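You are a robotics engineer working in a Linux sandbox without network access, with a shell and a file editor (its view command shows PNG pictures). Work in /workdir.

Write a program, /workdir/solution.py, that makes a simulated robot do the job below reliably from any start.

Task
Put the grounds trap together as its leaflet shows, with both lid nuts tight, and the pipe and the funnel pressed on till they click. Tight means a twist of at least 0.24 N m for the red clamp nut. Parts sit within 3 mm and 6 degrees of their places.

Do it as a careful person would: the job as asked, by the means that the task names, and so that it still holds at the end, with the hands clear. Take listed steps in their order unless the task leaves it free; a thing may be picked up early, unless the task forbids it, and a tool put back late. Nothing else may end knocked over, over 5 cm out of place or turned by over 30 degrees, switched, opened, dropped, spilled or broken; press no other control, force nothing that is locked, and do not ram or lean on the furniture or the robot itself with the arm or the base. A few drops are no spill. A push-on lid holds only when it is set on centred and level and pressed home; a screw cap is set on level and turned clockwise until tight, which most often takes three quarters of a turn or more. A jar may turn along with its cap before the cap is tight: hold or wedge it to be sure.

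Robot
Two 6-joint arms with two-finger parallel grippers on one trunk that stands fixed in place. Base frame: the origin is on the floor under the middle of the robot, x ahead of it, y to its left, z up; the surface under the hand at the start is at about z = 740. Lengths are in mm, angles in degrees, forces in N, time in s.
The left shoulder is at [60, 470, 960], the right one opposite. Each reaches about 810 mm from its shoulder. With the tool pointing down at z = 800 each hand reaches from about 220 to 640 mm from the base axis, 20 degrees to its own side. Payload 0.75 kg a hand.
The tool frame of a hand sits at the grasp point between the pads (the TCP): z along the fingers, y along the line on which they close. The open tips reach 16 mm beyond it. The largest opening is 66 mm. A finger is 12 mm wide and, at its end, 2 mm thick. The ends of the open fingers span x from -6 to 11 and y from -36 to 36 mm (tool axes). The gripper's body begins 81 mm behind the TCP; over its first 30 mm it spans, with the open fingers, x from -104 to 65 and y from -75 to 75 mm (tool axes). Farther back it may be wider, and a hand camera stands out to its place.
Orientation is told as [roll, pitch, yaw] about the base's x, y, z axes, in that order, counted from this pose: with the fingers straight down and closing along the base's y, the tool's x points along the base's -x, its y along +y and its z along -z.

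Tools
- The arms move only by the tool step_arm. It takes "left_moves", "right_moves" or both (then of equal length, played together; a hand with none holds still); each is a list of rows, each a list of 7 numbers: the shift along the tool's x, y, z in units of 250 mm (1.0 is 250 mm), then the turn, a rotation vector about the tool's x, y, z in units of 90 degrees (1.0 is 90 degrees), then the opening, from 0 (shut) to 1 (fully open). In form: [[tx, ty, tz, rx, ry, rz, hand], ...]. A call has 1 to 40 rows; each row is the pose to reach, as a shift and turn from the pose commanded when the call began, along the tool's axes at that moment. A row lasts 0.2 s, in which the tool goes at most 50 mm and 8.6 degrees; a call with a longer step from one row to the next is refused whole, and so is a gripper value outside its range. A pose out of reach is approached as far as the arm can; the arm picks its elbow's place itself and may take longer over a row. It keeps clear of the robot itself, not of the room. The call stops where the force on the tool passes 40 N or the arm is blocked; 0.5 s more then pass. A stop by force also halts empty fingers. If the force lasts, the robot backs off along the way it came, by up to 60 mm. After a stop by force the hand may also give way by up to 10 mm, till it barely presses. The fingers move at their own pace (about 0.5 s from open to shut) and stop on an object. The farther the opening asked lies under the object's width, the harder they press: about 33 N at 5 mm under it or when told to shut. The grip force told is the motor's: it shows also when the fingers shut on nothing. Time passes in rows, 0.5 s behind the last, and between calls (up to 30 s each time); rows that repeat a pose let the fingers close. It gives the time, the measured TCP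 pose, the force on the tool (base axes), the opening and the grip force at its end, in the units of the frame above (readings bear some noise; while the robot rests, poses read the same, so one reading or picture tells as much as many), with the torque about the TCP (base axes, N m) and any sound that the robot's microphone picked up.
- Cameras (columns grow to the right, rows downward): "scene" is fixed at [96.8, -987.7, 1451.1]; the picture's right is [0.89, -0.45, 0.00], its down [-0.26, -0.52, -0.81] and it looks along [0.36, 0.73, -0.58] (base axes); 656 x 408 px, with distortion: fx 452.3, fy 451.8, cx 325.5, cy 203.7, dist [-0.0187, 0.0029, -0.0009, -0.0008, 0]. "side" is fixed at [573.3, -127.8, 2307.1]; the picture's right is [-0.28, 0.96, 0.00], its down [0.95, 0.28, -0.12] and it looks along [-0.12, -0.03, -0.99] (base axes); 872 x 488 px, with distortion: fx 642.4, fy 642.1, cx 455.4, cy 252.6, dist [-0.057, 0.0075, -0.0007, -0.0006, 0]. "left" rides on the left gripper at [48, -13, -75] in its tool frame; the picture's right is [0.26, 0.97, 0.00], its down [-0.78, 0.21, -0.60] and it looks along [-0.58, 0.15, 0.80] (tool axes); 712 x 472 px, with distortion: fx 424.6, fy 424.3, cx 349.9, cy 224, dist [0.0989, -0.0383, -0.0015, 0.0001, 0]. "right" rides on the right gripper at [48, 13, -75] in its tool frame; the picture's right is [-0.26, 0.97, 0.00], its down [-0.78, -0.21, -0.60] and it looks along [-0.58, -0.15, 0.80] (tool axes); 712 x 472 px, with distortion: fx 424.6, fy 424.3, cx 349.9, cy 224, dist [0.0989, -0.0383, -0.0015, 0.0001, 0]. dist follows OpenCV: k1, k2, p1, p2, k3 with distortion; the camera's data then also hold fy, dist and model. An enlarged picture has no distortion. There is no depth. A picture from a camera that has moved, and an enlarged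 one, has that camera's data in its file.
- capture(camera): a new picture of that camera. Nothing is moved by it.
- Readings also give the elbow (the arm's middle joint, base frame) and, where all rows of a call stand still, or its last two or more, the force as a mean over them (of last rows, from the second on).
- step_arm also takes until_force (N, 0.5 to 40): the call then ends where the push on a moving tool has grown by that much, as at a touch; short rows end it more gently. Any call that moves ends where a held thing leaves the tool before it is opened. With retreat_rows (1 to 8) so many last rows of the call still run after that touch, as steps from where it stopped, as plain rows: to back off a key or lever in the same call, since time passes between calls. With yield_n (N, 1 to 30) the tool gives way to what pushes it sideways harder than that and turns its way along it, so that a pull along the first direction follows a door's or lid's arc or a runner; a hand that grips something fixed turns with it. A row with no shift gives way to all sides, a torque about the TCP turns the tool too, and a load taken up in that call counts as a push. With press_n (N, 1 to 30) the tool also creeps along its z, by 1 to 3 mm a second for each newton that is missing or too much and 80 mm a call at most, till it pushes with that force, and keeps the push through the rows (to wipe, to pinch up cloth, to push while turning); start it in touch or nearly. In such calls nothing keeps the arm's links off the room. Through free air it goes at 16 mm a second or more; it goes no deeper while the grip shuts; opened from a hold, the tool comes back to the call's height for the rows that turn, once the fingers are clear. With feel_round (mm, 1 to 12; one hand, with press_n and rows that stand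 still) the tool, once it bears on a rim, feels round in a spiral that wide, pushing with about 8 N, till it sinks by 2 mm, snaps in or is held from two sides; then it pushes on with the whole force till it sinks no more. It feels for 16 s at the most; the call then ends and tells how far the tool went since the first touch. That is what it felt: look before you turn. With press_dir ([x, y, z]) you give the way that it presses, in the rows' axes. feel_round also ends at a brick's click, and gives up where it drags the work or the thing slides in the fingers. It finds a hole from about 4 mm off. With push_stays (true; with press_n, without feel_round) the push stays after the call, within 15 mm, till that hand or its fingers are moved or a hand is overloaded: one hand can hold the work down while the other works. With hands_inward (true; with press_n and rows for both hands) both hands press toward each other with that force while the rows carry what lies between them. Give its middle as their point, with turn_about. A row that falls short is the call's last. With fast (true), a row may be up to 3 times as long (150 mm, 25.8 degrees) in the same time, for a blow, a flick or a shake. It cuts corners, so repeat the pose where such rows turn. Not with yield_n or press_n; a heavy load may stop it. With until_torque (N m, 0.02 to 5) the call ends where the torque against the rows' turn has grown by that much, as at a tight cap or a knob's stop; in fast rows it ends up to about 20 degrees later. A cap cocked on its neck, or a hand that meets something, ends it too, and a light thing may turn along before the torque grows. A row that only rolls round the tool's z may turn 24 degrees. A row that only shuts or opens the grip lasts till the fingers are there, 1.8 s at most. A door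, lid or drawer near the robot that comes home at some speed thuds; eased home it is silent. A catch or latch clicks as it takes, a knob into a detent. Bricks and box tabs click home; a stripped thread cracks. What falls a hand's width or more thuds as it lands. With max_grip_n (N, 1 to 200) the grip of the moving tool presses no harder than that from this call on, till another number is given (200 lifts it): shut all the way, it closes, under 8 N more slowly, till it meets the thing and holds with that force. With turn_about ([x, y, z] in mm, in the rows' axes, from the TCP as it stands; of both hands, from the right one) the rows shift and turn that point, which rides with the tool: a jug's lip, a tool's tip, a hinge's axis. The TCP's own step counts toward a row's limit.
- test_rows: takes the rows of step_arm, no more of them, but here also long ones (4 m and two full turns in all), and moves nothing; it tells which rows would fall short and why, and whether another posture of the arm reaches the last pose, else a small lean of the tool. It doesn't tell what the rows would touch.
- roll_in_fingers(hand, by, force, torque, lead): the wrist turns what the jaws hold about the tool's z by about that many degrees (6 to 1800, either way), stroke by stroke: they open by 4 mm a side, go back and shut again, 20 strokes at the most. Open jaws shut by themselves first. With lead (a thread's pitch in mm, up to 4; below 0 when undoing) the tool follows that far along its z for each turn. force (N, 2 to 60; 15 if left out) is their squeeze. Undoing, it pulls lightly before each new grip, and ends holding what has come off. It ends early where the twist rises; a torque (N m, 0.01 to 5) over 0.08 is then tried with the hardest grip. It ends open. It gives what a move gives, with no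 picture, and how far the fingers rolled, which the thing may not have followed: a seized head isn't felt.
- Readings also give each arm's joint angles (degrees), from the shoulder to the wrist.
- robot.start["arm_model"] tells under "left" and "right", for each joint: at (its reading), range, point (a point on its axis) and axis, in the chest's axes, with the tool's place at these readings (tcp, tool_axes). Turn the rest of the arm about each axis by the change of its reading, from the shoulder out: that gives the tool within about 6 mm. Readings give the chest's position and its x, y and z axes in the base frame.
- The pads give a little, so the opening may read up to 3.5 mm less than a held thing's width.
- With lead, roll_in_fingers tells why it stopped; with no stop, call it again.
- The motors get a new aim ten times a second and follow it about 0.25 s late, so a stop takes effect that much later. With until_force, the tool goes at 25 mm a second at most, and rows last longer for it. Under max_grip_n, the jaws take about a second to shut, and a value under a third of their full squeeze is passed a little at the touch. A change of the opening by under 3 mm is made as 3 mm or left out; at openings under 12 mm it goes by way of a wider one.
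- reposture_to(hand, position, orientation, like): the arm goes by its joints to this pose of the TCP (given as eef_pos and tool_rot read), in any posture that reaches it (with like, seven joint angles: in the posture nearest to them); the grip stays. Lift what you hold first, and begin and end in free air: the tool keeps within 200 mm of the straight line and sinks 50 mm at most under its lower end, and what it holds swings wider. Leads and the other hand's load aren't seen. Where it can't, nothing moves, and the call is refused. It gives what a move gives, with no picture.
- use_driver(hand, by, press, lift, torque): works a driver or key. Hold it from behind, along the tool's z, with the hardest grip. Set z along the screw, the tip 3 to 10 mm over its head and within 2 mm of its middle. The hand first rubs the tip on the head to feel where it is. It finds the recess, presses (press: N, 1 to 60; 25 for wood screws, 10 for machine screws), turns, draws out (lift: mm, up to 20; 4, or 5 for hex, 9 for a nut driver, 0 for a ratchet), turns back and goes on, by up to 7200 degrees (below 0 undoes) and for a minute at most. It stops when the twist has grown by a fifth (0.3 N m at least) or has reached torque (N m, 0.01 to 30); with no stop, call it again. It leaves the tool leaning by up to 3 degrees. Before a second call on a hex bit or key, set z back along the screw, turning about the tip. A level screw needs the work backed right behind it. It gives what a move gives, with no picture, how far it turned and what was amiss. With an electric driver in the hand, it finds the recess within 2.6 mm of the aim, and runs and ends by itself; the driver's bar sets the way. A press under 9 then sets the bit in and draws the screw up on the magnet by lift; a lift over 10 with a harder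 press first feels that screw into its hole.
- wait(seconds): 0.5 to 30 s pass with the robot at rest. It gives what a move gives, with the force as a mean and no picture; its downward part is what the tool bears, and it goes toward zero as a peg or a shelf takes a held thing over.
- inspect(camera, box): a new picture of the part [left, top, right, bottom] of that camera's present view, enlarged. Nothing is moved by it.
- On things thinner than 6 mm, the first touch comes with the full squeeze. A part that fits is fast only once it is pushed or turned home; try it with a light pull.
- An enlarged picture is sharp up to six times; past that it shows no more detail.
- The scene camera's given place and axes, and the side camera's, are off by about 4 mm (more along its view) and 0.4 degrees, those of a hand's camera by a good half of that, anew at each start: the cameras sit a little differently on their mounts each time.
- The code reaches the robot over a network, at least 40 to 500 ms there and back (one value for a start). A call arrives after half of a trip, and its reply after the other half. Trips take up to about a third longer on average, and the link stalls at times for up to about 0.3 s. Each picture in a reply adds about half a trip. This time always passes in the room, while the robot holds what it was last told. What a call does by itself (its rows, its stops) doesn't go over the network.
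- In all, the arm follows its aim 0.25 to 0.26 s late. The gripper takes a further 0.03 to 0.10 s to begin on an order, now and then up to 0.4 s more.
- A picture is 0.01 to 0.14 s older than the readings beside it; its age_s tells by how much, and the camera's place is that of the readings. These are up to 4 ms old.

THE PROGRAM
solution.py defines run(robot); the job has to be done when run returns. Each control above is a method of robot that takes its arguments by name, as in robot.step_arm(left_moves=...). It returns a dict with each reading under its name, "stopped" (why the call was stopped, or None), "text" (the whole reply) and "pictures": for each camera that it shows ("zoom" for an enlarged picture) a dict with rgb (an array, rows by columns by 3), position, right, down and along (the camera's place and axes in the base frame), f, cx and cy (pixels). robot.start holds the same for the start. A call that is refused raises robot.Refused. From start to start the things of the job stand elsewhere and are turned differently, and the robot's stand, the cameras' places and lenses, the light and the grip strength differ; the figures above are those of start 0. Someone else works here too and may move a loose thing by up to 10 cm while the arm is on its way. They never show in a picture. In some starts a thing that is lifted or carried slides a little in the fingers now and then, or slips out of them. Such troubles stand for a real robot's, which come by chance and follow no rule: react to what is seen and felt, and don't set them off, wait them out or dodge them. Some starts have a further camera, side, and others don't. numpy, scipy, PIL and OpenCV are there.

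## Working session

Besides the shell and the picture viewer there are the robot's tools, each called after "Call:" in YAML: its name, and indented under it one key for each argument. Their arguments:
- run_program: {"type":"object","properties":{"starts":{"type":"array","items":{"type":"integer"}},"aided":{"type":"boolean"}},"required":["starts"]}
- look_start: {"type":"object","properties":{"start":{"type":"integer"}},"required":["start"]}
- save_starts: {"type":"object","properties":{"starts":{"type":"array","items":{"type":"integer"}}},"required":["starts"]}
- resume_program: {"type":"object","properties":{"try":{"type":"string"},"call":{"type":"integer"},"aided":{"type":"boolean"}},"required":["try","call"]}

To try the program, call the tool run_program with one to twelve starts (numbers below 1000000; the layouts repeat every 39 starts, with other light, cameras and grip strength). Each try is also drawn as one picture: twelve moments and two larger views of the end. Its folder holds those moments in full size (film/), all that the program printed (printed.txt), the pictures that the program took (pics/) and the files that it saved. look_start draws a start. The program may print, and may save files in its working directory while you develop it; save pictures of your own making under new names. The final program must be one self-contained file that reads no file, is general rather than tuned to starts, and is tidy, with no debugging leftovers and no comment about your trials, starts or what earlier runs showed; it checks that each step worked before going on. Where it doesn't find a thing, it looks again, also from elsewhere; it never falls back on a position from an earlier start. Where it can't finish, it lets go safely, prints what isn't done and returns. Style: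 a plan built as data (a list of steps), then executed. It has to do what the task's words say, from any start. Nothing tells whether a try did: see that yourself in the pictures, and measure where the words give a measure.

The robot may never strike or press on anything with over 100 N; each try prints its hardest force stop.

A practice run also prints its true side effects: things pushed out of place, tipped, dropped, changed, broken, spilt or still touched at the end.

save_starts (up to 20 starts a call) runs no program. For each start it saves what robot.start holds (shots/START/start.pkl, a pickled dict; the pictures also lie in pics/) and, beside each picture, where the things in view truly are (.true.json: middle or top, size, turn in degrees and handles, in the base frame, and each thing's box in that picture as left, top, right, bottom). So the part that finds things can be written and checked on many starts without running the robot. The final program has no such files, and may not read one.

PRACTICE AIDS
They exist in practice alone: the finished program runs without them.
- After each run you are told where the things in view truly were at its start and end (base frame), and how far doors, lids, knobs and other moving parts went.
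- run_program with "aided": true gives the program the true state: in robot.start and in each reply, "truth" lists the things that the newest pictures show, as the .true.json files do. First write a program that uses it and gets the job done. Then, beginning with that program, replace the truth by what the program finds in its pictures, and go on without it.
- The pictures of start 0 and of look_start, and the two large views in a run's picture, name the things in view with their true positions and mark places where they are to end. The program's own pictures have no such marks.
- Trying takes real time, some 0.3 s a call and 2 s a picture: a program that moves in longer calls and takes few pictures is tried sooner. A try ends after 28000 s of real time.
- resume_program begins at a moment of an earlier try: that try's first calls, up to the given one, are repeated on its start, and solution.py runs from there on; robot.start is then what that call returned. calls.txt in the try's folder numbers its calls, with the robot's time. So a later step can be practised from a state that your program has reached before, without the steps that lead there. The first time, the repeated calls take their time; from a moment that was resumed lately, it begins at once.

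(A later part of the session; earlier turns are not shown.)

```bash
cd /workdir && cat src/j_hand.py src/k_tank.py
```

```text
# ----------------------------------------------------------------------------------------------
# Picking and placing; a hold is an arm with one of a part's grips, and costs say how awkward it is
# ----------------------------------------------------------------------------------------------

STANDOFF, LIFT, MARGIN, REGRIP = 65.0, 40.0, 18.0, 8.0


def backed(T, distance):
    """A tool pose, or many, drawn back along the fingers."""
    return T @ pose(-Z * distance)


def reach_costs(arm, poses, lift):
    """How awkward each tool pose is to reach, to back off from and to lift from; infinite where it can't be."""
    costs, upright = np.full(poses.shape[:-2], np.inf), poses[..., 2, 2] < -0.38
    some = poses[upright]
    spare = arm.joints_for(np.array([some, backed(some, STANDOFF), pose(Z * lift) @ some]))[1].min(0)
    lean = np.degrees(np.arccos(np.minimum(-some[:, 2, 2], 1)))
    costs[upright] = np.where(spare > 0, lean / 10 + 8 / (1 + np.abs(spare) / 8), np.inf)
    return costs


def room_costs(cell, arm, opening, poses, solids):
    """How cramped the hand is at each tool pose, and on its way there."""
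    room = np.min([cell.hand_clearance(arm, backed(poses, back), opening, solids, table=False) for back in (0, 30)], axis=0)
    room = room.reshape(poses.shape[:-2])
    lowest = poses[..., 2, 3] + (poses[..., 2, :3] @ arm.hand_points(opening).T).min(-1)
    return np.where((room < 2) | (lowest < TABLE - 2), np.inf, 40 / np.maximum(room, 2) + np.maximum(TABLE + 3 - lowest, 0))


def tool_costs(cell, arm, opening, poses, lift, solids):
    costs = reach_costs(arm, poses, lift)
    good = np.isfinite(costs)
    if good.any():
        costs[good] += room_costs(cell, arm, opening, poses[good], solids)
    return costs


def grip_costs(cell, part, T, lift=LIFT, solids=None):
    """The cost of each arm, grip and turn for a part at pose T."""
    poses = T @ part.turns[None] @ part.grips[:, None]
    solids = cell.solids(part) if solids is None else solids
    return np.array([tool_costs(cell, arm, part.opening, poses, lift, solids) for arm in cell.arms.values()])


def rough_costs(cell, part, poses, lift=LIFT, seat=None):
    """The cost of each hold for a part at each of many poses, by reach and by the room at a seat in the tank."""
    holds, costs = part.turns[None, ::len(part.turns) // 12 or 1] @ part.grips[:, None], []
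    for arm in cell.arms.values():
        room = np.zeros(holds.shape[:2])
        if seat is not None:
            key = arm.name, seat.tobytes()
            if key not in part.rooms:
                part.rooms[key] = room_costs(cell, arm, part.opening, cell.tank.T @ seat @ holds, [cell.tank])
            room = for_fitting(part, part.rooms[key].T).T
        each, good = np.full((len(poses), *room.shape), np.inf), np.isfinite(room)
        each[:, good] = reach_costs(arm, np.array(poses)[:, None] @ holds[good], lift) + room[good]
        costs.append(each.min(2))
    return np.stack(costs, 1)


def fitting_costs(cell, part, tanks):
    """The cost of each hold for fitting a part, with the tank at each of many poses."""
    return np.min([rough_costs(cell, part, tanks @ seat, part.entry + 25, seat) for seat in part.seats], axis=0)


def for_fitting(part, costs):
    """A nut can only be turned in a grip along its axis."""
    if 'nut' in part.name:
        costs[..., 1:] = np.inf
    return costs


def seat_costs(cell, part):
    """The cost of each hold for fitting a part."""
    costs = [grip_costs(cell, part, cell.seat(part, seat), part.entry + 15).min(2) for seat in part.seats]
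    return for_fitting(part, np.min(costs, axis=0))


def take(cell, part, onward):
    """Pick a part up so that it can go on; onward holds the later cost of each hold. Tells whether that worked."""
    part.refresh()
    costs = grip_costs(cell, part, part.T) + onward[..., None]
    if np.isinf(costs.min()):
        raise Trouble(f'no way to grip the {part.name}')
    side, grip, turn = np.unravel_index(costs.argmin(), costs.shape)
    arm, hold = list(cell.arms.values())[side], part.turns[turn] @ part.grips[grip]
    planned, edge_on = part.T @ hold, 'baffle' in part.name
    arm.asked = OPEN
    if edge_on:
        cell.park(arm.other)
        cell.watch(arm, [part])
    else:
        cell.travel(arm, arm.joints_for(backed(planned, STANDOFF))[0])
    if not part.holder:
        cell.beliefs.loosen(part, [2, 2, 0, 0, 0, 1])
    if part not in cell.look([arm.name], [part], part.corners() if edge_on else None):
        raise Missing(part)
    grasp = part.T @ hold
    if norm(gap(planned, grasp)[0]) > 15:
        return False
    if edge_on:
        cell.travel(arm, arm.joints_for(backed(grasp, STANDOFF))[0])
    arm.asked = part.opening
    arm.move(backed(grasp, 32), tolerance=2.5)
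    arm.move(grasp, step=8, tolerance=1.2)
    arm.grip(0)
    dbg('grasp', part.name, arm.name, grip, turn, 'miss', np.r_[gap(grasp, arm.tool())], 'open', arm.opening, 'cost %.1f' % costs.min())
    if abs(arm.opening + 1 - part.width) > 4:
        arm.grip(part.opening)
        arm.move(backed(grasp, STANDOFF))
        raise Missing(part)
    off = inv(arm.tool()) @ grasp
    in_hand = pose(off[:3, 3] * (1, 0, 1), rot(Y * rotvec(off)[1])) @ inv(part.grips[grip])
    rise = LIFT + (part.entry if part.holder else 0)
    part.taken_from = part.taken_from if part.holder else part.T
    part.put(in_hand, [0.8, 0.4, 0.8, 0.6, 1.2, 0.6], holder=arm, pivot=part.grips[grip][:3, 3])
    arm.held = part
    arm.move(shifted(arm.tool(), Z * rise), step=8)
    return True


def draw_back(arm, distance=STANDOFF):
    arm.follow(arm.path_to(backed(arm.tool(), distance), 8), free=False)
    arm.resync()


def release(arm):
    arm.ease()
    arm.held.refresh()
    arm.grip(arm.held.opening)
    arm.held = None


def put_down(cell, arm, T):
    """Set the part in a hand down at T or a turn of it."""
    part = arm.held
    poses, hover = T @ part.turns @ inv(part.value), 28 if 'baffle' in part.name else 10
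    goal = poses[tool_costs(cell, arm, part.opening, poses, LIFT, cell.solids()).argmin()]
    cell.travel(arm, arm.joints_for(shifted(goal, Z * LIFT))[0])
    arm.move(shifted(goal, Z * hover), step=10, tolerance=2.5)
    touched = arm.feel(shifted(goal, -Z * 2), 1.5, 8)
    dbg('put down', touched, np.r_[gap(goal, arm.tool())], 'F', arm.force)
    placed = goal @ part.value
    release(arm)
    part.rest(shifted(placed, (part.T - placed)[:3, 3] * (1, 1, 0)), 2)
    draw_back(arm)


def room_for_tank(poses, points):
    """The distance of each point from the tank, as a filled box with its lugs, at each of the poses."""
    x, y = np.abs((points[:, :2] - poses[:, None, :2, 3]) @ poses[:, :2, :2]).transpose(2, 0, 1)
    return np.minimum(*(np.hypot(np.maximum(x - length, 0), np.maximum(y - width, 0)) for length, width in ((140, 85), (172, 18))))


def free_spots(cell, part, way):
    """Poses in which a part could rest on the table, and whether each is also clear of a way of the tank."""
    step = 25 if norm(part.high) < 60 else 35
    places = np.array([(x, y, TABLE) for x in range(225, 640, step) for y in range(-640, 720, step)], float)
    layings = part.layings(45 if part.high[0] < 100 else 20)
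    spots = np.array([shifted(laying, place) for place in places[cell.on_bench(places)] for laying in layings])
    spots = spots[cell.on_bench(placed(spots, part.points), 12).all(1)]
    spots = spots[cell.clearance(placed(spots, part.points), cell.solids(part), table=False) > 20]
    clear = np.ones(len(spots), bool)
    for T in way:
        room = room_for_tank(T[None], placed(spots[clear], part.points).reshape(-1, 3))
        clear[clear] = room.reshape(-1, len(part.points)).min(1) > MARGIN + 6
    return spots, clear


def regripped(goal, costs):
    """What each hold costs on to goal, if the part may be set down and gripped anew at spots with these costs."""
    for _ in range(3 * bool(len(costs))):
        goal = np.minimum(goal, (costs + (costs + goal).min((1, 2), keepdims=True)).min(0) + REGRIP)
    return goal


def stopover(cell, part, now, goal, way=()):
    """The spot on the table that is next on the best way from the holds of now to those of goal, and its costs.

    If the tank is to slide along a way, the part has to rest once where it is clear of that.
    """
    slid = [Ghost(cell.tank.shape, T) for T in way[-1:]]
    spots, clear = free_spots(cell, part, way)
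    far = np.linalg.norm(spots[:, :3, 3] - part.T[:3, 3], axis=1)[:, None, None] / 200
    costs, checked = rough_costs(cell, part, spots) + 3.5, set()
    for _ in range(200 if clear.any() else 0):
        rest = (costs + regripped(goal, costs[clear])).min((1, 2))
        aside = (costs + rest[:, None, None])[clear].min(0) + REGRIP
        rest = np.where(clear, rest, (costs + regripped(aside, costs)).min((1, 2)))
        totals = (now + costs + far).min((1, 2)) + rest
        best = totals.argmin()
        if np.isinf(totals[best]):
            break
        if best in checked:
            return spots[best], costs[best]
        costs[best] = grip_costs(cell, part, spots[best], solids=cell.solids(part) + slid * int(clear[best])).min(2)
        checked.add(best)
    return None


def pair_nuts(cell, tank):
    """Give each nut the stud on its own side, with the tank at a pose."""
    one, other = cell.parts['first nut'], cell.parts['second nut']
    sides = (one.centre() - other.centre())[1] * (tank @ (one.seats[0] - other.seats[0]))[1, 3]
    if sides < 0 and not one.holder and not other.holder:
        one.seats, other.seats = other.seats, one.seats


def holder_of(cell, part):
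    return next((arm for arm in cell.arms.values() if arm.held is part), None)


def move_on(cell, part, goal, way=()):
    """Take a part to its next stopover; tells whether there is one."""
    stop = stopover(cell, part, grip_costs(cell, part, part.T).min(2), goal, way)
    dbg('stopover', part.name, part.centre(), stop and (apply(stop[0], part.middle), stop[0][:3, 2]))
    if stop and take(cell, part, stop[1]):
        put_down(cell, holder_of(cell, part), stop[0])
    return bool(stop)


def fetch(cell, part):
    """Get a part into a hand that can fit it, setting it down on the way as often as that takes."""
    for _ in range(9):
        part.refresh()
        goal = seat_costs(cell, part)
        if np.isfinite(grip_costs(cell, part, part.T).min(2) + goal).any():
            if take(cell, part, goal):
                return holder_of(cell, part)
        elif not move_on(cell, part, goal):
            break
    raise Trouble(f'the {part.name} cannot be brought into a good grip')


# ----------------------------------------------------------------------------------------------
# Sliding the tank to where the hands reach all its seats; it is too heavy to lift
# ----------------------------------------------------------------------------------------------

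SLIDE_FORCE, SLIDE_RADIUS, WALL_GRIP, STROKE = 11.0, 119.0, 112.0, 3.0
WALLS = ([((x, side * 84, WALL_GRIP), 0) for side in (-1, 1) for x in (-105, -75, -45, 17, 80, 105)]
         + [((side * 139, y, WALL_GRIP), 90) for side in (-1, 1) for y in (-42, 42)])


def loose_parts(cell):
    return [part for part in cell.known() if part is not cell.tank and not part.holder and 'baffle' not in part.name]


def passable(cell, poses):
    """Whether the tank stays on the bench, off the robot's stand and the rack, and short of the leaflet."""
    stays = cell.fixtures[:2] + [part for part in cell.known() if 'baffle' in part.name and not part.holder]
    outlines = [apply(body.T, corners_of(body.low, body.high)[[0, 2, 6, 4, 0]]) for body in stays]
    points = np.vstack([np.linspace(a, b, int(norm(a - b) / 22) + 2) for line in outlines for a, b in zip(line, line[1:])])
    poses = np.concatenate([cell.tank.T[None], poses])
    feet = placed(poses, corners_of((-140, -85, 0), (140, 85, 0))[::2])
    depths = apply(inv(cell.bench), feet)[..., 0]
    near, far = depths.min(1), depths.max(1)
    good = (near > min(near[0] - 1, BENCH[0][0])) & (far < max(far[0] + 5, 125)) & cell.on_bench(feet, -40).all(1)
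    good[0] = True
    room = room_for_tank(poses[good], points[(points[:, 0] > 170) & (np.abs(points[:, 1]) < 600)]).min(1)
    good[good] = room >= min(room[0] - 1, 14)
    return good[1:]


def in_the_way(cell, poses):
    """How much there is to be moved aside for the tank at each of the poses."""
    return sum((room_for_tank(poses, apply(part.T, part.points)).min(1) < MARGIN) * (3 + (norm(part.high) / 40) ** 2)
               for part in loose_parts(cell)) + np.zeros(len(poses))


def job_costs(cell, poses):
    """How hard the rest of the job is with the tank at each of the poses."""
    costs, left = np.zeros(len(poses)), [part for part in cell.known() if part is not cell.tank and not part.fitted]
    for part in sorted(left, key=lambda part: ('baffle' not in part.name, len(part.turns))):
        live = np.isfinite(costs)
        now = np.minimum(rough_costs(cell, part, [part.T])[0], np.inf if 'baffle' in part.name else REGRIP + norm(part.high) / 3)
        costs[live] += (now + fitting_costs(cell, part, poses[live])).min((1, 2))
    costs[np.isfinite(costs)] += in_the_way(cell, poses[np.isfinite(costs)])
    return costs


class Chart:
    """The cost of the job with the tank at the poses of a grid on the bench: if it stays there, and at best."""

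    FIRST, STEPS, SHAPE = np.array([-230, -520, 0]), np.array([15, 20, 10]), (28, 30, 36)

    def __init__(self, cell):
        self.bench, places = cell.bench, self.FIRST + np.indices(self.SHAPE).reshape(3, -1).T * self.STEPS
        poses = np.array(spins(self.SHAPE[2]) * (self.SHAPE[0] * self.SHAPE[1]))
        poses[:, :2, 3] = places[:, :2]
        poses = cell.bench @ poses
        free, stay, toll = passable(cell, poses), np.full(len(poses), np.inf), np.full(len(poses), np.inf)
        stay[free], toll[free] = job_costs(cell, poses[free]), 0.4 + in_the_way(cell, poses[free]) / 15
        self.poses, self.stay, toll = poses.reshape(*self.SHAPE, 4, 4), stay.reshape(self.SHAPE), toll.reshape(self.SHAPE)
        self.moves = np.indices((3, 3, 3)).reshape(3, -1).T - 1
        self.best, before = self.stay, None
        while not np.array_equal(self.best, before):
            before, padded = self.best, np.pad(self.best, ((1, 1), (1, 1), (0, 0)), constant_values=np.inf)
            for move in self.moves[self.moves.any(1)]:
                self.best = np.minimum(self.best, np.roll(padded, move, (0, 1, 2))[1:-1, 1:-1] + toll * norm(move))

    def _index(self, T):
        local = inv(self.bench) @ T
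        return (np.r_[local[:2, 3], yaw_of(local) % 360] - self.FIRST) / self.STEPS

    def prospects(self, poses):
        """The best that can be had from each pose."""
        index, known = np.array([self._index(T) for T in poses]).T, np.isfinite(self.best)
        weight, total = (map_coordinates(layer, index, order=1, mode='grid-wrap')
                         for layer in (known.astype(float), np.where(known, self.best, 0)))
        return np.where(weight > 0.02, total / np.maximum(weight, 0.02) + 1 - weight, np.inf)

    def way_on(self, T):
        """The poses by which the tank would best go on from T."""
        index, way = np.rint(self._index(T)).astype(int), []
        while not way or self.best[tuple(index)] < self.stay[tuple(index)]:
            near = (index + self.moves) % self.SHAPE
            index = near[self.best[tuple(near.T)].argmin()]
            way.append(self.poses[tuple(index)])
        return way


def strokes(cell, chart):
    """Pulls and pushes on the walls, best first: the cost after each, the point, the wall's turn, the force, the way."""
    here, options = cell.tank.T, []
    for (point, yaw), side, angle in itertools.product(WALLS, (-90, 90), range(-45, 46, 15)):
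        force = rot(Z * (yaw + side + angle))[:, 0]
        spin = np.cross(point, force)[2] / SLIDE_RADIUS ** 2
        share = 5 / norm(force + spin * np.cross(Z, point))
        way = np.array(list(itertools.accumulate([here] + [flat(*force * share, np.degrees(spin * share))] * 30, np.matmul)))
        clear = int(np.cumprod(passable(cell, way)).sum())
        options += [(abs(angle) / 90, point, yaw, force, way[:count]) for count in range(4, clear + 1, 3)]
    ends = np.array([option[-1][-1] for option in options] + [here])
    costs = np.minimum(job_costs(cell, ends), chart.prospects(ends) + STROKE)
    return sorted([(cost + slant, *rest) for cost, (slant, *rest) in zip(costs, options)], key=lambda option: option[0])


def next_stroke(cell, chart, worst):
    """The best stroke that a hand can make, unless it leaves worst to do: the arm, its grip, the force, the way."""
    for cost, point, yaw, force, way in strokes(cell, chart):
        if cost >= worst:
            break
        grips = pose(point) @ np.array(grips_at(0, (0, -15, 15, -28, 28), (yaw, yaw + 180)))
        costs = [tool_costs(cell, arm, 24, way[0] @ grips, LIFT, cell.solids()) + reach_costs(arm, way[-1] @ grips, LIFT)
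                 for arm in cell.arms.values()]
        side, grip = np.unravel_index(np.argmin(costs), np.shape(costs))
        arm = list(cell.arms.values())[side]
        if costs[side][grip] < 30 and room_costs(cell, arm, 24, way[::3] @ grips[grip], cell.solids(cell.tank)).max() < 5:
            return arm, grips[grip], force, way
    return None


def clear_way(cell, way):
    """Move the parts that lie in the tank's way, or couldn't be fitted from where they are once it has gone it."""
    for part in sorted(loose_parts(cell), key=lambda part: -norm(part.high)) * 5:
        goal, slid = fitting_costs(cell, part, way[-1:])[0], Ghost(cell.tank.shape, way[-1])
        later = grip_costs(cell, part, part.T, solids=cell.solids(part, cell.tank) + [slid]).min(2)
        if room_for_tank(way, apply(part.T, part.points)).min() < MARGIN or (later + goal).min() > 35:
            move_on(cell, part, goal, way)


def slide(cell, arm, grip, force, way):
    """Grip a wall, draw the tank along a way, and see where it has got to."""
    tank = cell.tank
    cell.park(arm.other)
    arm.asked = OPEN
    cell.travel(arm, arm.joints_for(backed(tank.T @ grip, STANDOFF))[0])
    if tank not in cell.look([arm.name], [tank]):
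        raise Missing(tank)
    way = tank.T @ inv(way[0]) @ way
    arm.asked = 24
    arm.move(backed(way[0] @ grip, 38), tolerance=2.5)
    arm.move(way[0] @ grip, step=8, tolerance=2.5)
    arm.grip(0)
    ramp = np.minimum(np.arange(1, len(way) + 1) / 3, 1)
    arm.follow(arm.joints_for(way @ grip)[0], free=False, forces=way[:, :3, :3] @ force * SLIDE_FORCE * ramp[:, None])
    dbg('slid', arm.name, grip[:3, 3], force, len(way), 'miss', np.r_[gap(way[-1] @ grip, arm.tool())], 'F', arm.force, arm.opening)
    arm.ease()
    arm.grip(24)
    tank.rest(shifted(way[-1], gap(way[-1] @ grip, arm.tool())[0] * (1, 1, 0)), 5 + len(way) / 4, 2 + len(way) / 6)
    draw_back(arm)
    cell.watch(arm, [tank])
    if tank not in cell.look([arm.name], [tank]):
        raise Missing(tank)


def bring_tank(cell):
    for count in range(10):
        cell.known()
        pair_nuts(cell, cell.tank.T)
        chart, cost = Chart(cell), job_costs(cell, cell.tank.T[None])[0]
        stroke = next_stroke(cell, chart, cost - STROKE - count)
        dbg('chart', cell.tank.T[:2, 3], '%.0f stay %.1f best %.1f' % (yaw_of(cell.tank.T), cost, chart.prospects([cell.tank.T])[0]),
            'goal', chart.way_on(cell.tank.T)[-1][:2, 3], '%.0f' % yaw_of(chart.way_on(cell.tank.T)[-1]), stroke and (stroke[-1][-1][:2, 3], '%.0f' % yaw_of(stroke[-1][-1])))
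        if stroke is None:
            break
        way = stroke[-1]
        if job_costs(cell, way[-1:])[0] > chart.prospects(way[-1:])[0] + STROKE:
            way = np.array([*way, *chart.way_on(way[-1])])
        pair_nuts(cell, way[-1])
        clear_way(cell, way)
        for part in loose_parts(cell):
            if room_for_tank(stroke[-1], apply(part.T, part.points)).min() < 5:
                raise Trouble(f'the {part.name} lies in the way of the tank')
        slide(cell, *stroke)
    if np.isinf(job_costs(cell, cell.tank.T[None])[0]):
        raise Trouble('the tank cannot be brought within reach')
```

```bash
cd /workdir && cat src/g_arm.py src/c_parts.py; cat dev/hook.py dev/mk.sh
```

```text
# ----------------------------------------------------------------------------------------------
# An arm: where its hand truly is, and how to bring it to a pose in spite of its soft joints
# ----------------------------------------------------------------------------------------------

OPEN, ROLL_RANGE = 66.0, 166.0
SIDEWAYS = np.array([1, 1, 0.35])  # a miss in height counts for less


class Trouble(Exception):
    """Something didn't go as planned; the step may be tried again."""


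class Missing(Trouble):
    """A part isn't where it was believed to be."""

    def __init__(self, part, why='is not where it was'):
        super().__init__(f'the {part.name} {why}')
        self.part = part


TROUBLES = (Trouble, ValueError, IndexError)  # the last two: a reckoning came to nothing


def finger_shape(opening):
    """The outline of both fingers in the tool's axes."""
    shape = Shape((-1, 0, 0))
    for side in (-1, 1):
        y = side * opening / 2
        shape.line((-20.6, y + side * 5.5, -40), (-0.7, y, 15), 20, side * Y)
        shape.line((-0.7, y, 15), (9.5, y, 15), 6, -Z)
        shape.line((9.0, y + side * 2.4, 15), (18.1, y + side * 21.8, -30), 16, -Z)
    return shape


def corners_of(low, high):
    return np.array(list(itertools.product(*zip(low, high))), float)


def finger_hulls(opening):
    """Corners of convex pieces that cover the fingers, in the tool's axes."""
    blade = [(-0.7, 0, 15), (9.5, 0, 15), (9, 2.4, 15), (-26, 7, -55), (22.1, 30.4, -50), (30, 0, -52), (-26, 30, -55)]
    root = [(x, y, z) for x, z in ((33, -55), (29, -49), (-26, -55), (-20, -78), (26, -72)) for y in (1, 34)]
    return [(np.array(corners, float) + Y * opening / 2) * (1, side, 1) for side in (-1, 1) for corners in (blade, root)]


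def body_hulls(side):
    """The same for the gripper's rail, its camera, the bracket opposite, and the wrist."""
    bracket = [(x, y, z) for x, z in ((-20, -135), (-70, -140), (-110, -119), (-96, -94), (-20, -113)) for y in (-23, 23)]
    return [corners_of((-21, -75, -102), (21, 75, -76)), corners_of((25, -13 * side - 12, -96), (65, -13 * side + 12, -68)),
            np.array(bracket, float), corners_of((-34, -34, -235), (34, 34, -102))]


def scatter(hull, spacing):
    """Points on the lines between a hull's corners, about so far apart."""
    points = np.vstack([np.linspace(a, b, int(norm(a - b) / spacing) + 2) for a, b in itertools.combinations(hull, 2)])
    outer = np.abs(points @ ConvexHull(hull).equations[:, :3].T + ConvexHull(hull).equations[:, 3]).min(1) < 0.5
    return thinned(np.vstack([hull, points[outer]]), spacing)


class Friction:
    """How far each joint comes to rest from its aim, by its load and the way it last went."""

    def __init__(self):
        self.terms = np.array([[0, 0, 0.25, 0], [0, 1, 0.75, 0.6], [0, 0, 0.45, 0],
                               [0, 0, 0.25, 0], [0, 0, 0.25, 0], [0, 0, 0.25, 0]], float)
        self.P = np.tile(np.diag([0.3, 0.5, 0.1, 0.15]) ** 2, (6, 1, 1))

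    @staticmethod
    def _features(loads, way):
        return np.stack([1 + 0 * loads, loads, -way + 0 * loads, -way * np.abs(loads)], -1)

    def offset(self, loads, way):
        return (self.terms * self._features(loads, way)).sum(-1)

    def learn(self, loads, way, error):
        """A joint that was to stand still tells by its creeping, but less."""
        features, noise = self._features(loads, way), np.where(way, [0.1, 0.25, 0.22, 0.13, 0.17, 0.13], 0.4)
        self.P[:, 0, 0] += 0.05 ** 2
        spread = np.einsum('jab,jb->ja', self.P, features)
        gain = spread / ((spread * features).sum(1) + noise ** 2)[:, None]
        self.terms += gain * np.clip(error * np.where(way, 1, 2), -1.5, 1.5)[:, None]
        self.P -= gain[:, :, None] * spread[:, None]

    def forget_drift(self):
        self.terms[:, 0] = self.P[:, 0] = self.P[:, :, 0] = 0
        self.P[:, 0, 0] = 0.22 ** 2


class Arm:
    """One arm. Joint angles q are as the motors read; poses are where the fingers truly are."""

    ERRORS = [2.2] * 6 + [0, 0.6, 0.6, 0.25, 0.25, 0] + [0.8] * 3 + [0.25] * 3 + [1.2] * 3 + [0.12] * 3
    WOBBLE = [0.45] * 3 + [0.09] * 3
    STIFFNESS = np.array([2.5, 4.5, 5.5, 1.1, 2.8, 0.3])  # N m for a degree

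    def __init__(self, robot, name, beliefs):
        start = robot.start
        self.robot, self.name, self.beliefs = robot, name, beliefs
        self.links, self.friction = Linkage(start['arm_model'][name], start['chest position']), Friction()
        self.side = np.sign(self.links.shoulder[1])
        self.errors, self.wobble = Numbers(beliefs, self.ERRORS), Numbers(beliefs, self.WOBBLE)
        self.q = self.links.angles(start[name + '_joint angles'])
        self.read(start)
        self.commanded, self.in_step = self.links.forward(self.q), False
        self.asked, self.held, self.other, self.sounds = OPEN, None, None, ''
        self.parked = np.array([20 * self.side, -30, 90, 0, 110, 0])
        self.lens = Lens(start['pictures'][name], np.eye(4))
        self.told_mount = inv(self.links.forward(self.q)) @ camera_pose(start['pictures'][name])
        self.mount = self.measure_mount(start['pictures'][name])
        self.finger_points = np.vstack([scatter(hull, 7) for hull in finger_hulls(0)[2:]])
        self.body_points = np.vstack([scatter(hull, 14) for hull in body_hulls(self.side)])

    def measure_mount(self, picture):
        """The camera's pose on the tool, from where it sees its own fingers."""
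        beliefs = Beliefs()
        camera, fingers = Body(beliefs), Body(beliefs, finger_shape(self.opening))
        camera.put(self.told_mount, [3.5] * 3 + [0.25] * 3)
        beliefs.lock(View(picture, camera.locate), fingers, ())
        return camera.value

    def read(self, reply):
        """Take over a reply's readings."""
        turn = Rotation.from_euler('xyz', reply[self.name + '_tool_rot'], degrees=True).as_matrix()
        self._moved_to(self.links.angles(reply[self.name + '_joint angles']), 0.04,
                       pose(reply[self.name + '_eef_pos'], turn @ DOWN))
        self.reply, self.opening = reply, reply[self.name + '_opening']
        self.force, self.torque = np.array(reply[self.name + '_force']), np.array(reply[self.name + '_torque'])

    def read_picture(self, picture):
        """Take over the pose that a picture of this arm's camera was made from; the joints creep at rest."""
        self._moved_to(self.q, 1.0, camera_pose(picture) @ inv(self.told_mount))

    def _moved_to(self, q, spread, T):
        """Joint angles and the tool's pose together are finer than either."""
        miss = np.r_[gap(self.links.forward(q), T)]
        J, weights = self.links.jacobian(q), np.repeat([0.15, 0.05], 3) ** -2.0
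        q = q + np.linalg.solve(J.T @ (J * weights[:, None]) + np.eye(6) / spread ** 2, J.T @ (weights * miss))
        keep = np.exp(-np.abs(q - self.q).max() / 20)
        self.q, self.wobble.value = q, self.wobble.value * keep
        self.beliefs.reset(self.wobble, self.wobble.spread * np.sqrt(1 - keep ** 2), keep)

    def _corrections(self):
        offsets, sag, tool, base = self.errors.value.reshape(4, 6)
        lean = rot(base[3:])
        return (offsets, sag, pose(tool[:3], rot(tool[3:])),
                pose(base[:3] + self.links.shoulder - lean @ self.links.shoulder, lean))

    def _true_chain(self, q):
        offsets, sag, tool, base = self._corrections()
        loads = self.links.loads(q)
        axes, points, T = self.links.chain(q + offsets + sag * loads)
        T = base @ T @ tool
        return loads, axes, points, pose(T[:3, 3] + self.wobble.value[:3], rot(self.wobble.value[3:]) @ T[:3, :3])

    def locate(self, q=None):
        """The tool's true pose at joint angles q, and its twist for a change in each belief."""
        loads, axes, points, T = self._true_chain(self.q if q is None else q)
        joints, J = np.c_[np.radians(np.cross(points, axes)), axes].T, self.beliefs.no_twist()
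        J[:, self.errors.slot] = np.hstack([joints, joints * loads, twists(T[:3, 3], T[:3, :3]), twists(points[0])])
        J[:, self.wobble.slot] = twists(T[:3, 3])
        return T, J

    def tool(self, q=None):
        return self._true_chain(self.q if q is None else q)[-1]

    def locate_camera(self, q):
        T, J = self.locate(q)
        return T @ self.mount, J

    def joints_for(self, T):
        """Joint angles for one true pose or many, and the reach to spare (below 0: out of reach)."""
        offsets, sag, tool, base = self._corrections()
        T = np.array(T)
        T[..., :3, 3] -= self.wobble.value[:3]
        T[..., :3, :3] = rot(-self.wobble.value[3:]) @ T[..., :3, :3]
        q, spare = self.links.inverse(inv(base) @ T @ inv(tool))
        q = q - offsets - sag * self.links.loads(q - offsets)
        q[..., 5] = wrap(q[..., 5])
        room = np.minimum(q - self.links.low, self.links.high - q).min(-1) - 5
        room = np.minimum(room, np.minimum(q[..., 4] - 15, 110 - np.abs(q[..., 3])))
        return q, np.minimum(np.minimum(spare - 3, 10 * room), 10 * (q[..., 2] - self.links.crook - 9))

    def hand_points(self, opening):
        """Points all over the hand, in the tool's axes."""
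        finger = self.finger_points + Y * opening / 2
        return np.vstack([finger, finger * (1, -1, 1), self.body_points])

    def balls(self, q):
        """Centres and radii of balls that cover the arm and its hand."""
        _, points, T = self.links.chain(q + self.errors.value[:6])
        hand = [(0, 0, -15), (0, -40, -75), (0, 40, -75), (45, 0, -90), (-70, 0, -115), (0, 0, -150)]
        centres = np.vstack([np.linspace(points[0], points[2], 6), np.linspace(points[2], points[3], 6), apply(T, hand)])
        return centres, np.array([60] * 7 + [50] * 5 + [45, 55, 55, 40, 50, 60], float)

    def call(self, control, **arguments):
        try:
            reply = control(**arguments)
        except self.robot.Refused as refusal:
            raise Trouble(f'the robot refused a call: {refusal}') from None
        self.sounds += str(reply.get('heard', ''))
        for arm in (self, self.other):
            arm.read(reply)

    def command(self, poses, **options):
        """One call, with a row for each pose; gives the robot's reason if it stopped."""
        path, steps = [self.commanded, *poses], inv(self.commanded) @ np.array(poses)
        turns = np.unwrap([rotvec(step) for step in steps], period=360, axis=0)
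        rows = np.c_[steps[:, :3, 3] / 250, turns / 90, np.full(len(steps), self.asked / OPEN)].tolist()
        self.call(self.robot.step_arm, **{self.name + '_moves': rows}, **options)
        stopped = self.reply['stopped'] or ('out of reach' if 'out of reach' in self.reply['text'] else None)
        self.commanded = path[-1]
        if stopped or 'press_n' in options:
            self.commanded = self._on_line(path) if stopped and 'line' in stopped else self.links.forward(self.q)
            self.in_step = False
        if self.held and self.asked == 0 and self.opening < self.held.width - 7:
            part, self.held = self.held, None
            part.rest(part.locate()[0], 0)
            raise Missing(part, 'slipped out of the fingers')
        return stopped

    def send(self, aims, **options):
        """Command the aims (joint angles), a row or more for each."""
        poses = [self.commanded]
        for aim in aims:
            last, T = poses[-1], self.links.forward(aim)
            shift, turn = gap(last, T)
            count = int(max(norm(shift) / 48, norm(turn) / 8.3) / (2.5 if options.get('fast') else 1)) + 1
            poses += [between(last, T, (k + 1) / count) for k in range(count)]
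        while len(poses) > 1:
            some = list(itertools.takewhile(lambda T: norm(gap(poses[0], T)[1]) < 170, poses[1:39]))
            corner = bool(options.get('fast')) and len(some) + 1 < len(poses)
            stopped = self.command(some + some[-1:] * 2 * corner, **options)
            if stopped:
                return stopped
            poses = poses[len(some):]
        return None

    def _on_line(self, poses):
        """The pose along a commanded path that lies nearest to the measured one."""
        here = self.links.forward(self.q)[:3, 3]
        options = [between(a, b, share) for a, b in zip(poses, poses[1:]) for share in np.linspace(0, 1, 5)]
        return min(options, key=lambda T: norm(T[:3, 3] - here))

    def resync(self):
        """In free air, make the robot's commanded pose known again after a stop."""
        if not self.in_step:
            self.friction.forget_drift()
            T = self.links.forward(self.q - self.friction.offset(self.links.loads(self.q), 0))
            angles = Rotation.from_matrix(T[:3, :3] @ DOWN).as_euler('xyz', degrees=True)
            self.call(self.robot.reposture_to, hand=self.name, position=T[:3, 3].tolist(),
                      orientation=angles.tolist(), like=list(self.reply[self.name + '_joint angles']))
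            self.commanded, self.in_step = T, True

    def strain(self, q, force):
        """How far the aims have to lie beyond joint angles q for the TCP to exert a force."""
        return np.degrees(np.asarray(force) @ self.links.jacobian(q)[:3]) / 1000 / self.STIFFNESS

    def follow(self, path, free=True, forces=None, **options):
        """Lead the joints along a path of readings. In free air, they end at ease and teach their friction."""
        aims, last, way = [], self.q, np.zeros(6)
        for q in path:
            moves = np.abs(q - last) > 0.06
            way, last = np.where(moves, np.sign(q - last), way), np.where(moves, q, last)
            aims.append(q - self.friction.offset(self.links.loads(q), way))
        if forces is not None:
            aims = [aim + self.strain(q, force) for aim, q, force in zip(aims, path, forces)]
        loads = self.links.loads(path[-1])
        ease = [path[-1] - self.friction.offset(loads, 0)] * free
        stopped = self.send(aims + [aims[-1]] * 2 + ease, **options)
        if free and not stopped and np.abs(self.q - path[-1]).max() > 4:
            self.in_step, stopped = False, 'it did not follow'
        if free and not stopped:
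            self.friction.learn(loads, way, self.q - path[-1])
        return stopped

    def path_to(self, goal, step, start=None):
        """Joint angles along the straight way of the tool to a pose, about step mm apart."""
        here = self.tool(start)
        shift, turn = gap(here, goal)
        count = int(max(norm(shift), 5 * norm(turn)) / step) + 1
        path, spare = self.joints_for([between(here, goal, (k + 1) / count) for k in range(count)])
        if spare.min() < -25 or np.abs(np.diff(np.vstack([self.q, path]), axis=0)).max() > 60:
            raise Trouble(f'the {self.name} arm cannot reach that far')
        return path

    def glide(self, path):
        stopped = self.follow(path)
        if stopped:
            raise Trouble(f'the {self.name} arm was stopped: {stopped}')

    def move(self, goal, step=20, tolerance=np.inf):
< truncated lines 294-311 >
...lve(J.T @ J + np.diag([1, 0, 1e6, 0.1, 0.1, 0.3]), J.T @ misses(self.q))
            light = self.q + step * (1, 0, 0, 1, 1, 1)
            if tries == 5 or np.abs(apply(self.tool(light) - self.tool(), points) * SIDEWAYS).max() < 0.45 + 0.1 * tries:
                return self.q + step * (0, 1, 0, 0, 0, 0)
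            self.glide([light])

    def feel(self, goal, step, force, first=()):
        """Go by some first joint angles and straight on toward a pose, till something pushes back; tells if it did."""
        return bool(self.follow([*first, *self.path_to(goal, step, *first[-1:])], free=False, until_force=force))

    def feel_round(self, force):
        """Let the part in the hand seek a hole below it, and sink into that."""
        self.stay(press_n=force, feel_round=4, press_dir=(-self.tool()[2, :3]).tolist())

    def push(self, limit, give):
        """Push straight down, harder and harder, till something snaps or the tool has sunk by give."""
        start, height, exerted = self.q, self.tool()[2, 3], np.zeros(3)
        way = np.sign(self.strain(start, -Z).round(2))
        for wanted in (*range(8, limit, 4), limit, limit):
            exerted += np.clip(self.force - Z * wanted, -8, 8) * (0.5, 0.5, 0.8)
            aim = start + self.strain(start, exerted) - self.friction.offset(self.links.loads(start), way)
            if 'snap' in self.sounds or height - self.tool()[2, 3] > give or self.send([aim] * 2):
                break
        self.ease()
        return 'snap' in self.sounds

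    def stay(self, rows=2, **options):
        """Hold the commanded pose for some rows."""
        return self.command([self.commanded] * rows, **options)

    def ease(self):
        """Stop pushing, and stay put."""
        self.send([self.q - self.friction.offset(self.links.loads(self.q), 0)])

    def roll(self, angle, step=23.5, **options):
        """Let the fingers reach their opening, then roll the wrist alone to an angle, by a step to a row."""
        turns = np.linspace(0, angle - self.q[5], int(abs(angle - self.q[5]) / step) + 2)
        return self.command([self.commanded @ flat(0, 0, 0, turn) for turn in turns], **options)

    def grip(self, opening):
        self.asked = float(np.clip(opening, 0, OPEN))
        self.stay(max_grip_n=200)


# ----------------------------------------------------------------------------------------------
# The kit: each part's origin is the middle of its underside; the tank's x points to its outlet
# ----------------------------------------------------------------------------------------------

TABLE = 740.0
RIM, STUD_X, STUD_TOP, LID_SEAT, LID_TOP = 128.7, 156.0, 146.0, 130.0, 135.0
SPIGOT_X, SPIGOT_FOOT, SPIGOT_TOP, INLET_X, INLET_TOP = 99.5, 44.0, 61.0, -85.0, 21.0
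SLOT_X, RAIL_TOP, FLOOR = {'white baffle': -15.0, 'orange baffle': 50.0}, 120.0, 6.5
BASKET_X, LEDGE = -79.5, 39.3
RACK_FLOOR, RACK_PITCH = 12.0, 56.0


def tank_shape():
    shape = Shape((1, 0, 0))
    length, width, inner_length, inner_width = 140, 85, 137.6, 82.7
    shape.rectangle(-length, length, -width, width, RIM, 36, 22, 1)
    shape.rectangle(-inner_length, inner_length, -inner_width, inner_width, RIM, 36, 22, -1)
    shape.rectangle(-length, length, -width, width, 0.2, 20, 12)
    shape.rectangle(-inner_length, inner_length, -inner_width, inner_width, FLOOR, 14, 8)
    shape.path([(x, -width, z) for x, z in ((-62, 50), (62, 50), (62, 97), (-62, 97), (-62, 50))], [12, 6, 12, 6], -1)
    shape.box((-length, length), (-width, width), (0, FLOOR))
    for a in (-1, 1):
        shape.box((a * inner_length, a * length), (-width, width), (0, RIM))
        shape.box((-length, length), (a * inner_width, a * width), (0, RIM))
        shape.box((a * length, a * 171), (-15.4, 15.4), (118, RIM))
        for z in (RIM, 118):
            lug = [(a * x, y, z) for x, y in ((length, -15.4), (171, -15.4), (171, 15.4), (length, 15.4))]
            shape.path(lug, [6, 6, 6], int(z == RIM))
        shape.cone(a * STUD_X, 0, RIM, 3.9, STUD_TOP - 2, 3.9, 4)
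        shape.ring(a * STUD_X, 0, STUD_TOP - 0.6, 3.1, 10, 1)
        for b in (-1, 1):
            shape.line((a * length, b * width, 0), (a * length, b * width, RIM), 12)
            for slot in SLOT_X.values():
                near, far, y = slot + b * 2.76, slot + b * 6.9, a * 74.6
                shape.box((near, far), (y, a * inner_width), (0, RAIL_TOP))
                top = [(near, a * inner_width), (near, y), (far, y), (far, a * inner_width)]
                shape.path([(*corner, RAIL_TOP) for corner in top], [3, 2, 3], 1)
                for x in (near, far):
                    shape.line((x, y, FLOOR), (x, y, RAIL_TOP), 10)
        shape.box((-inner_length, -24.3), (a * 70.3, a * inner_width), (LEDGE - 3, LEDGE))
        ledge = [(-inner_length, 70.3), (-24.3, 70.3), (-24.3, inner_width), (-inner_length, inner_width)]
        shape.path([(x, a * y, LEDGE) for x, y in ledge], [12, 2, 8])
    shape.ring(SPIGOT_X, 0, SPIGOT_TOP, 14.2, 16, 1)
    shape.ring(SPIGOT_X, 0, SPIGOT_TOP, 11.8, 14, -1)
    shape.cone(SPIGOT_X, 0, SPIGOT_FOOT, 15, SPIGOT_TOP - 1, 14.6, 4)
    shape.box((78, inner_length), (-21, 21), (0, SPIGOT_FOOT))
    shape.box((length, 172), (-15, 15), (6, 36))
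    return shape


def lid_shape():
    shape = Shape((-1, 0, 0))
    shape.box((-141, 141), (-86, 86), (0, 4.6))
    shape.box((-171, 171), (-18.4, 18.4), (0, 4.6))
    shape.box((-36, 36), (-6.3, 6.3), (23.5, 35.8))
    for a in (-1, 1):
        for edge, z in ((shape.line, 0.4), (shape.brow, 4.5)):
            edge((-139, a * 86, z), (139, a * 86, z), 30, -a * Y)
            edge((a * 171, -16, z), (a * 171, 16, z), 5, -a * X)
            for b in (-1, 1):
                edge((a * 141, b * 21, z), (a * 141, b * 83, z), 9, -a * X)
                edge((a * 144, b * 18.4, z), (a * 168, b * 18.4, z), 5, -b * Y)
        shape.ring(a * STUD_X, 0, 5, 5, 10)
        shape.box((a * 25, a * 35.5), (-6.3, 6.3), (0, 35.8))
        for x, y in itertools.product((25, 35.5), (-6.4, 6.4)):
            shape.line((a * x, y, 5), (a * x, y, 23), 3)
        shape.brow((-35, a * 6.1, 35.7), (35, a * 6.1, 35.7), 12, -a * Y)
        shape.line((-25, a * 6.1, 23.3), (25, a * 6.1, 23.3), 8)
    shape.ring(INLET_X, 0, INLET_TOP, 11.5, 16)
    shape.ring(INLET_X, 0, INLET_TOP, 8.5, 14, 1)
    shape.cone(INLET_X, 0, 5, 12.9, 16, 12.9, 3)
    shape.cone(INLET_X, 0, 16, 12.9, INLET_TOP, 11.5, 2)
    shape.rectangle(-120, -50, -65.1, -38.7, 5, 12, 6, -1)
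    shape.rectangle(62.7, 127, -59.2, -44.7, 5, 12, 4, -1)
    return shape


def basket_shape():
    shape = Shape((0, -1, 0))
    shape.rectangle(-52, 52, -77, 77, 80, 14, 20, 1)
    shape.rectangle(-49, 49, -74, 74, 80, 14, 20)
    shape.rectangle(-52, 52, -77, 77, 0, 10, 14, 1)
    shape.box((-52, 52), (-77, 77), (0, 3))
    shape.box((-52, 52), (-6.1, 6.1), (63.4, 79))
    for a in (-1, 1):
        shape.box((a * 49, a * 52), (-77, 77), (0, 80))
        shape.box((-52, 52), (a * 74, a * 77), (0, 80))
        for b, z in ((-1, 63.4), (1, 79)):
            shape.line((a * 52, b * 77, 0), (a * 52, b * 77, 80), 8)
            shape.line((-49, a * 6.1, z), (49, a * 6.1, z), 12)
    return shape


def baffle_shape(slotted):
    shape = Shape((0, 0, 0) if slotted else (0, 1, 1))
    shape.box((-2, 2), (-81, 81), (0, 102))
    shape.box((-6, 6), (-30, 30), (102, 119))
    for a in (-1, 1):
        def on_face(x, *corners):
            return [(a * x, y, z) for y, z in corners]
        shape.path(on_face(2, (-30, 102), (-81, 102), (-81, 0), (81, 0), (81, 102), (30, 102)), [8, 16, 22 * slotted, 16, 8], 1)
        shape.path(on_face(5.7, (-30, 102), (-30, 118.7), (30, 118.7), (30, 102)), [4, 9, 4], 1)
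        shape.line((-5.5, a * 30, 118.7), (5.5, a * 30, 118.7), 2)
        if slotted:
            for middle, side in itertools.product(range(-60, 61, 12), (-2, 2)):
                shape.path(on_face(2, (middle + side, 22), (middle + side, 85)), [2])
        else:
            shape.path(on_face(2, (-81, 0), (-38.5, 0), (-38.5, 26), (38.5, 26), (38.5, 0), (81, 0)), [6, 4, 10, 4, 6])
    return shape


def pipe_shape():
    shape = Shape((1, 0, 0))
    for z in (0, 70):
        shape.ring(0, 0, z, 19.3, 28)
        shape.ring(0, 0, z, 16.4, 22, -1)
        shape.cone(0, 0, z, 16.4, z, 19.3)
    shape.cone(0, 0, 0, 19.5, 70, 19.5, 16)
    return shape


def funnel_shape():
    shape = Shape((0, -0.5, -1))
    shape.ring(0, 0, 50, 27.9, 32, 1)
    shape.ring(0, 0, 50, 25.3, 28)
    shape.ring(0, 0, 0, 16.6, 20, 1)
    shape.cone(0, 0, 0, 16.6, 20, 16.6, 5, 1)
    shape.cone(0, 0, 20, 16.6, 45, 27.9, 6, 1)
    shape.cone(0, 0, 45, 27.9, 50, 27.9, 2, 1)
    return shape


def nut_shape():
    shape = Shape((0, 1, 0))
    shape.ring(0, 0, 15.5, 16.2, 30, 1)
    shape.ring(0, 0, 5.5, 16.4, 30, 1)
    shape.ring(0, 0, 16, 4.15, 16)
    shape.cone(0, 0, 5.7, 16.55, 15, 16.55, 4, 1)
    shape.cone(0, 0, 0, 8, 5.7, 8)
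    shape.cone(0, 0, 15.4, 4.3, 15.4, 15.9)
    return shape


# ---------------- dev hooks (never part of the final program) ----------------
import pickle as _pk, time as _tm, os as _os, traceback as _tb
np.set_printoptions(precision=1, suppress=True, linewidth=220)


class Spy:
    def __init__(s, robot, calls=0):
        s._r, s.start, s.Refused, s.calls, s.log, s.truth, s.pics = robot, robot.start, robot.Refused, calls, [], {}, 0
        s.note(robot.start)

    def note(s, reply):
        seen = {}
        for t in reply.get('truth') or []:
            seen[t['name']] = seen.get(t['name'], 0) + 1
            s.truth[t['name'], seen[t['name']]] = t

    def __getattr__(s, name):
        if name.startswith('_'):

        def call(**kw):
            reply = getattr(s._r, name)(**kw)
            s.calls += 1
            s.pics += name in ('capture', 'inspect')
            s.note(reply)
            s.log.append((s.calls, name, kw, {k: v for k, v in reply.items() if k != 'pictures'}))
            return reply
        return call

    def __getstate__(s):
        return {'calls': s.calls, 'truth': s.truth, 'pics': s.pics}

    def __setstate__(s, d):
        s.__dict__.update(d)


_learn, _fric = Friction.learn, []
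def _learn_spy(self, loads, way, error):
    _fric.append((id(self), loads, way, error, self.offset(loads, way)))
    _learn(self, loads, way, error)
Friction.learn = _learn_spy

_observe, CELL = Beliefs.observe, [None]
def _overlay(view, bodies, screens):
    im = view.rgb[:, :, ::-1].copy()
    cs, _ = cv2.findContours(1 - view.free, cv2.RETR_LIST, cv2.CHAIN_APPROX_NONE)
    cv2.drawContours(im, cs, -1, (255, 0, 255), 1)
    for b in bodies:
        t = Trace(view, b, screens)
        if len(t.points):
            t.search(1.2)
            for p, n, q in zip(t.pixels, t.normals, t.odds(0.25)[1].max(1)):
                d = np.array([-n[1], n[0]]) * 2
                cv2.line(im, tuple(np.rint((p - d) * 16).astype(int)), tuple(np.rint((p + d) * 16).astype(int)), (0, 200, 0) if q > 0.3 else (0, 0, 255), 1, cv2.LINE_AA, 4)
    return im


def _observe_spy(self, views, bodies, screens):
    cell = CELL[0]
    n = cell.robot.calls
    _os.makedirs('look', exist_ok=True)
    slim = []
    for v in views:
        c = object.__new__(View); c.__dict__.update({k: x for k, x in v.__dict__.items() if k not in ('tones', '_slopes')}); slim.append(c)
    _pk.dump((cell, slim, bodies, screens), open(f'look/{n:03d}.pkl', 'wb'))
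    before = [b.locate()[0] for b in bodies]
    seen = {(v, b): Trace(v, b, screens).seen for v in views for b in bodies}
    t0 = _tm.process_time()
    m = _observe(self, views, bodies, screens)
    text = []
    for b, T in zip(bodies, before):
        g = gap(T, b.T)
        text.append('%s %s d%.1f/%.1f' % (b.name[:6], ','.join('%.2f(%d)' % (m.get((v, b), 0), seen[v, b]) for v in views), norm(g[0]), norm(g[1])))
    dbg('look %.1fs' % (_tm.process_time() - t0), ' | '.join(text))
    cv2.imwrite(f'look/{n:03d}.jpg', np.hstack([cv2.resize(_overlay(v, bodies, screens), (712, 472)) for v in views]), [1, 92])
    return m
Beliefs.observe = _observe_spy


def dbg(*a):
    with open('dbg.txt', 'a') as f:
        print('[%d]' % CELL[0].robot.calls, *a, file=f)


def checkpoint(cell, tag):
    _pk.dump(cell, open(f'cp_{cell.robot.calls:03d}.pkl', 'wb'))
    dbg('== checkpoint', tag, 't=%.0f' % max(a.reply['time'] for a in cell.arms.values()), 'pics', cell.robot.pics)


def restore(robot, path):
    cell = _pk.load(open(path, 'rb'))
    old = cell.robot
    spy = Spy(robot, old.calls); spy.truth, spy.pics = old.truth, old.pics
    cell.robot = spy
    for a in cell.arms.values():
        a.robot = spy
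    CELL[0] = cell
    for a in cell.arms.values():
        d = np.array(robot.start[a.name + '_eef_pos']) - a.reply[a.name + '_eef_pos'], robot.start[a.name + '_opening'] - a.opening
        dbg('restored', a.name, *d)
        assert norm(d[0]) < 8 and abs(d[1]) < 3, 'replay diverged'
        a.read(robot.start)
    return cell


def finish_log():
    _pk.dump((CELL[0].robot.log, _fric), open('log.pkl', 'wb'))


NAMES = {'grounds trap tank': 'tank', 'strainer basket': 'basket', 'trap lid': 'lid', 'white standpipe': 'standpipe', 'blue inlet funnel': 'funnel',
         'white baffle': 'white baffle', 'orange baffle': 'orange baffle', 'red clamp nut': 'nut'}


def tru(cell, part):
    """Truth of a part in the tank's true frame (aided runs only)."""
    tr = cell.robot.truth
    tank = next((t for t in tr.values() if t['name'] == 'grounds trap tank'), None)
    out = []
    for t in tr.values():
        if tank and NAMES.get(t['name']) and part.name.endswith(NAMES[t['name']]):
            p = apply(inv(flat(*tank['centre'][:2], TABLE, tank['yaw'])), t['centre'])
            out.append('TRUE %s yaw %.1f tilt %.1f' % (p, wrap(t['yaw'] - tank['yaw']), t.get('tilt', -1)))
    return ' '.join(out)


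def txt(arm):
    return [l[:200] for l in arm.reply['text'].split('\n') if not l.startswith(('left_', 'right_', 'chest', 'time', 'stops so', 'left joints', 'right joints'))]


_cell_init, _run = Cell.__init__, run
def _cell_spy(self, robot):
    CELL[0] = self
    _cell_init(self, robot)
Cell.__init__ = _cell_spy

_carry_out = carry_out
def carry_out(cell, *a):
    checkpoint(cell, 'step %s' % (a,))
    return _carry_out(cell, *a)


def guarded(f, *a):
    try:
        f(*a)
    except SystemExit:
        pass
    except BaseException:
        dbg(_tb.format_exc()); print(_tb.format_exc()[-600:])
    finally:
        c = CELL[0]
        dbg('END', 't=%.0f' % max(a.reply['time'] for a in c.arms.values()), 'pics', c.robot.pics, 'cpu %.0f' % _tm.process_time())
        finish_log()


def run(robot):
    guarded(_run, Spy(robot))
#!/bin/bash
# usage: mk.sh            -> final solution.py
#        mk.sh extra.py.. -> dev build with hooks
cd /workdir
if [ $# -eq 0 ]; then cat src/*.py > solution.py; else cat dev/head.py src/*.py dev/hook.py "$@" > solution.py; fi
python3 -c "import ast;ast.parse(open('solution.py').read())"
```

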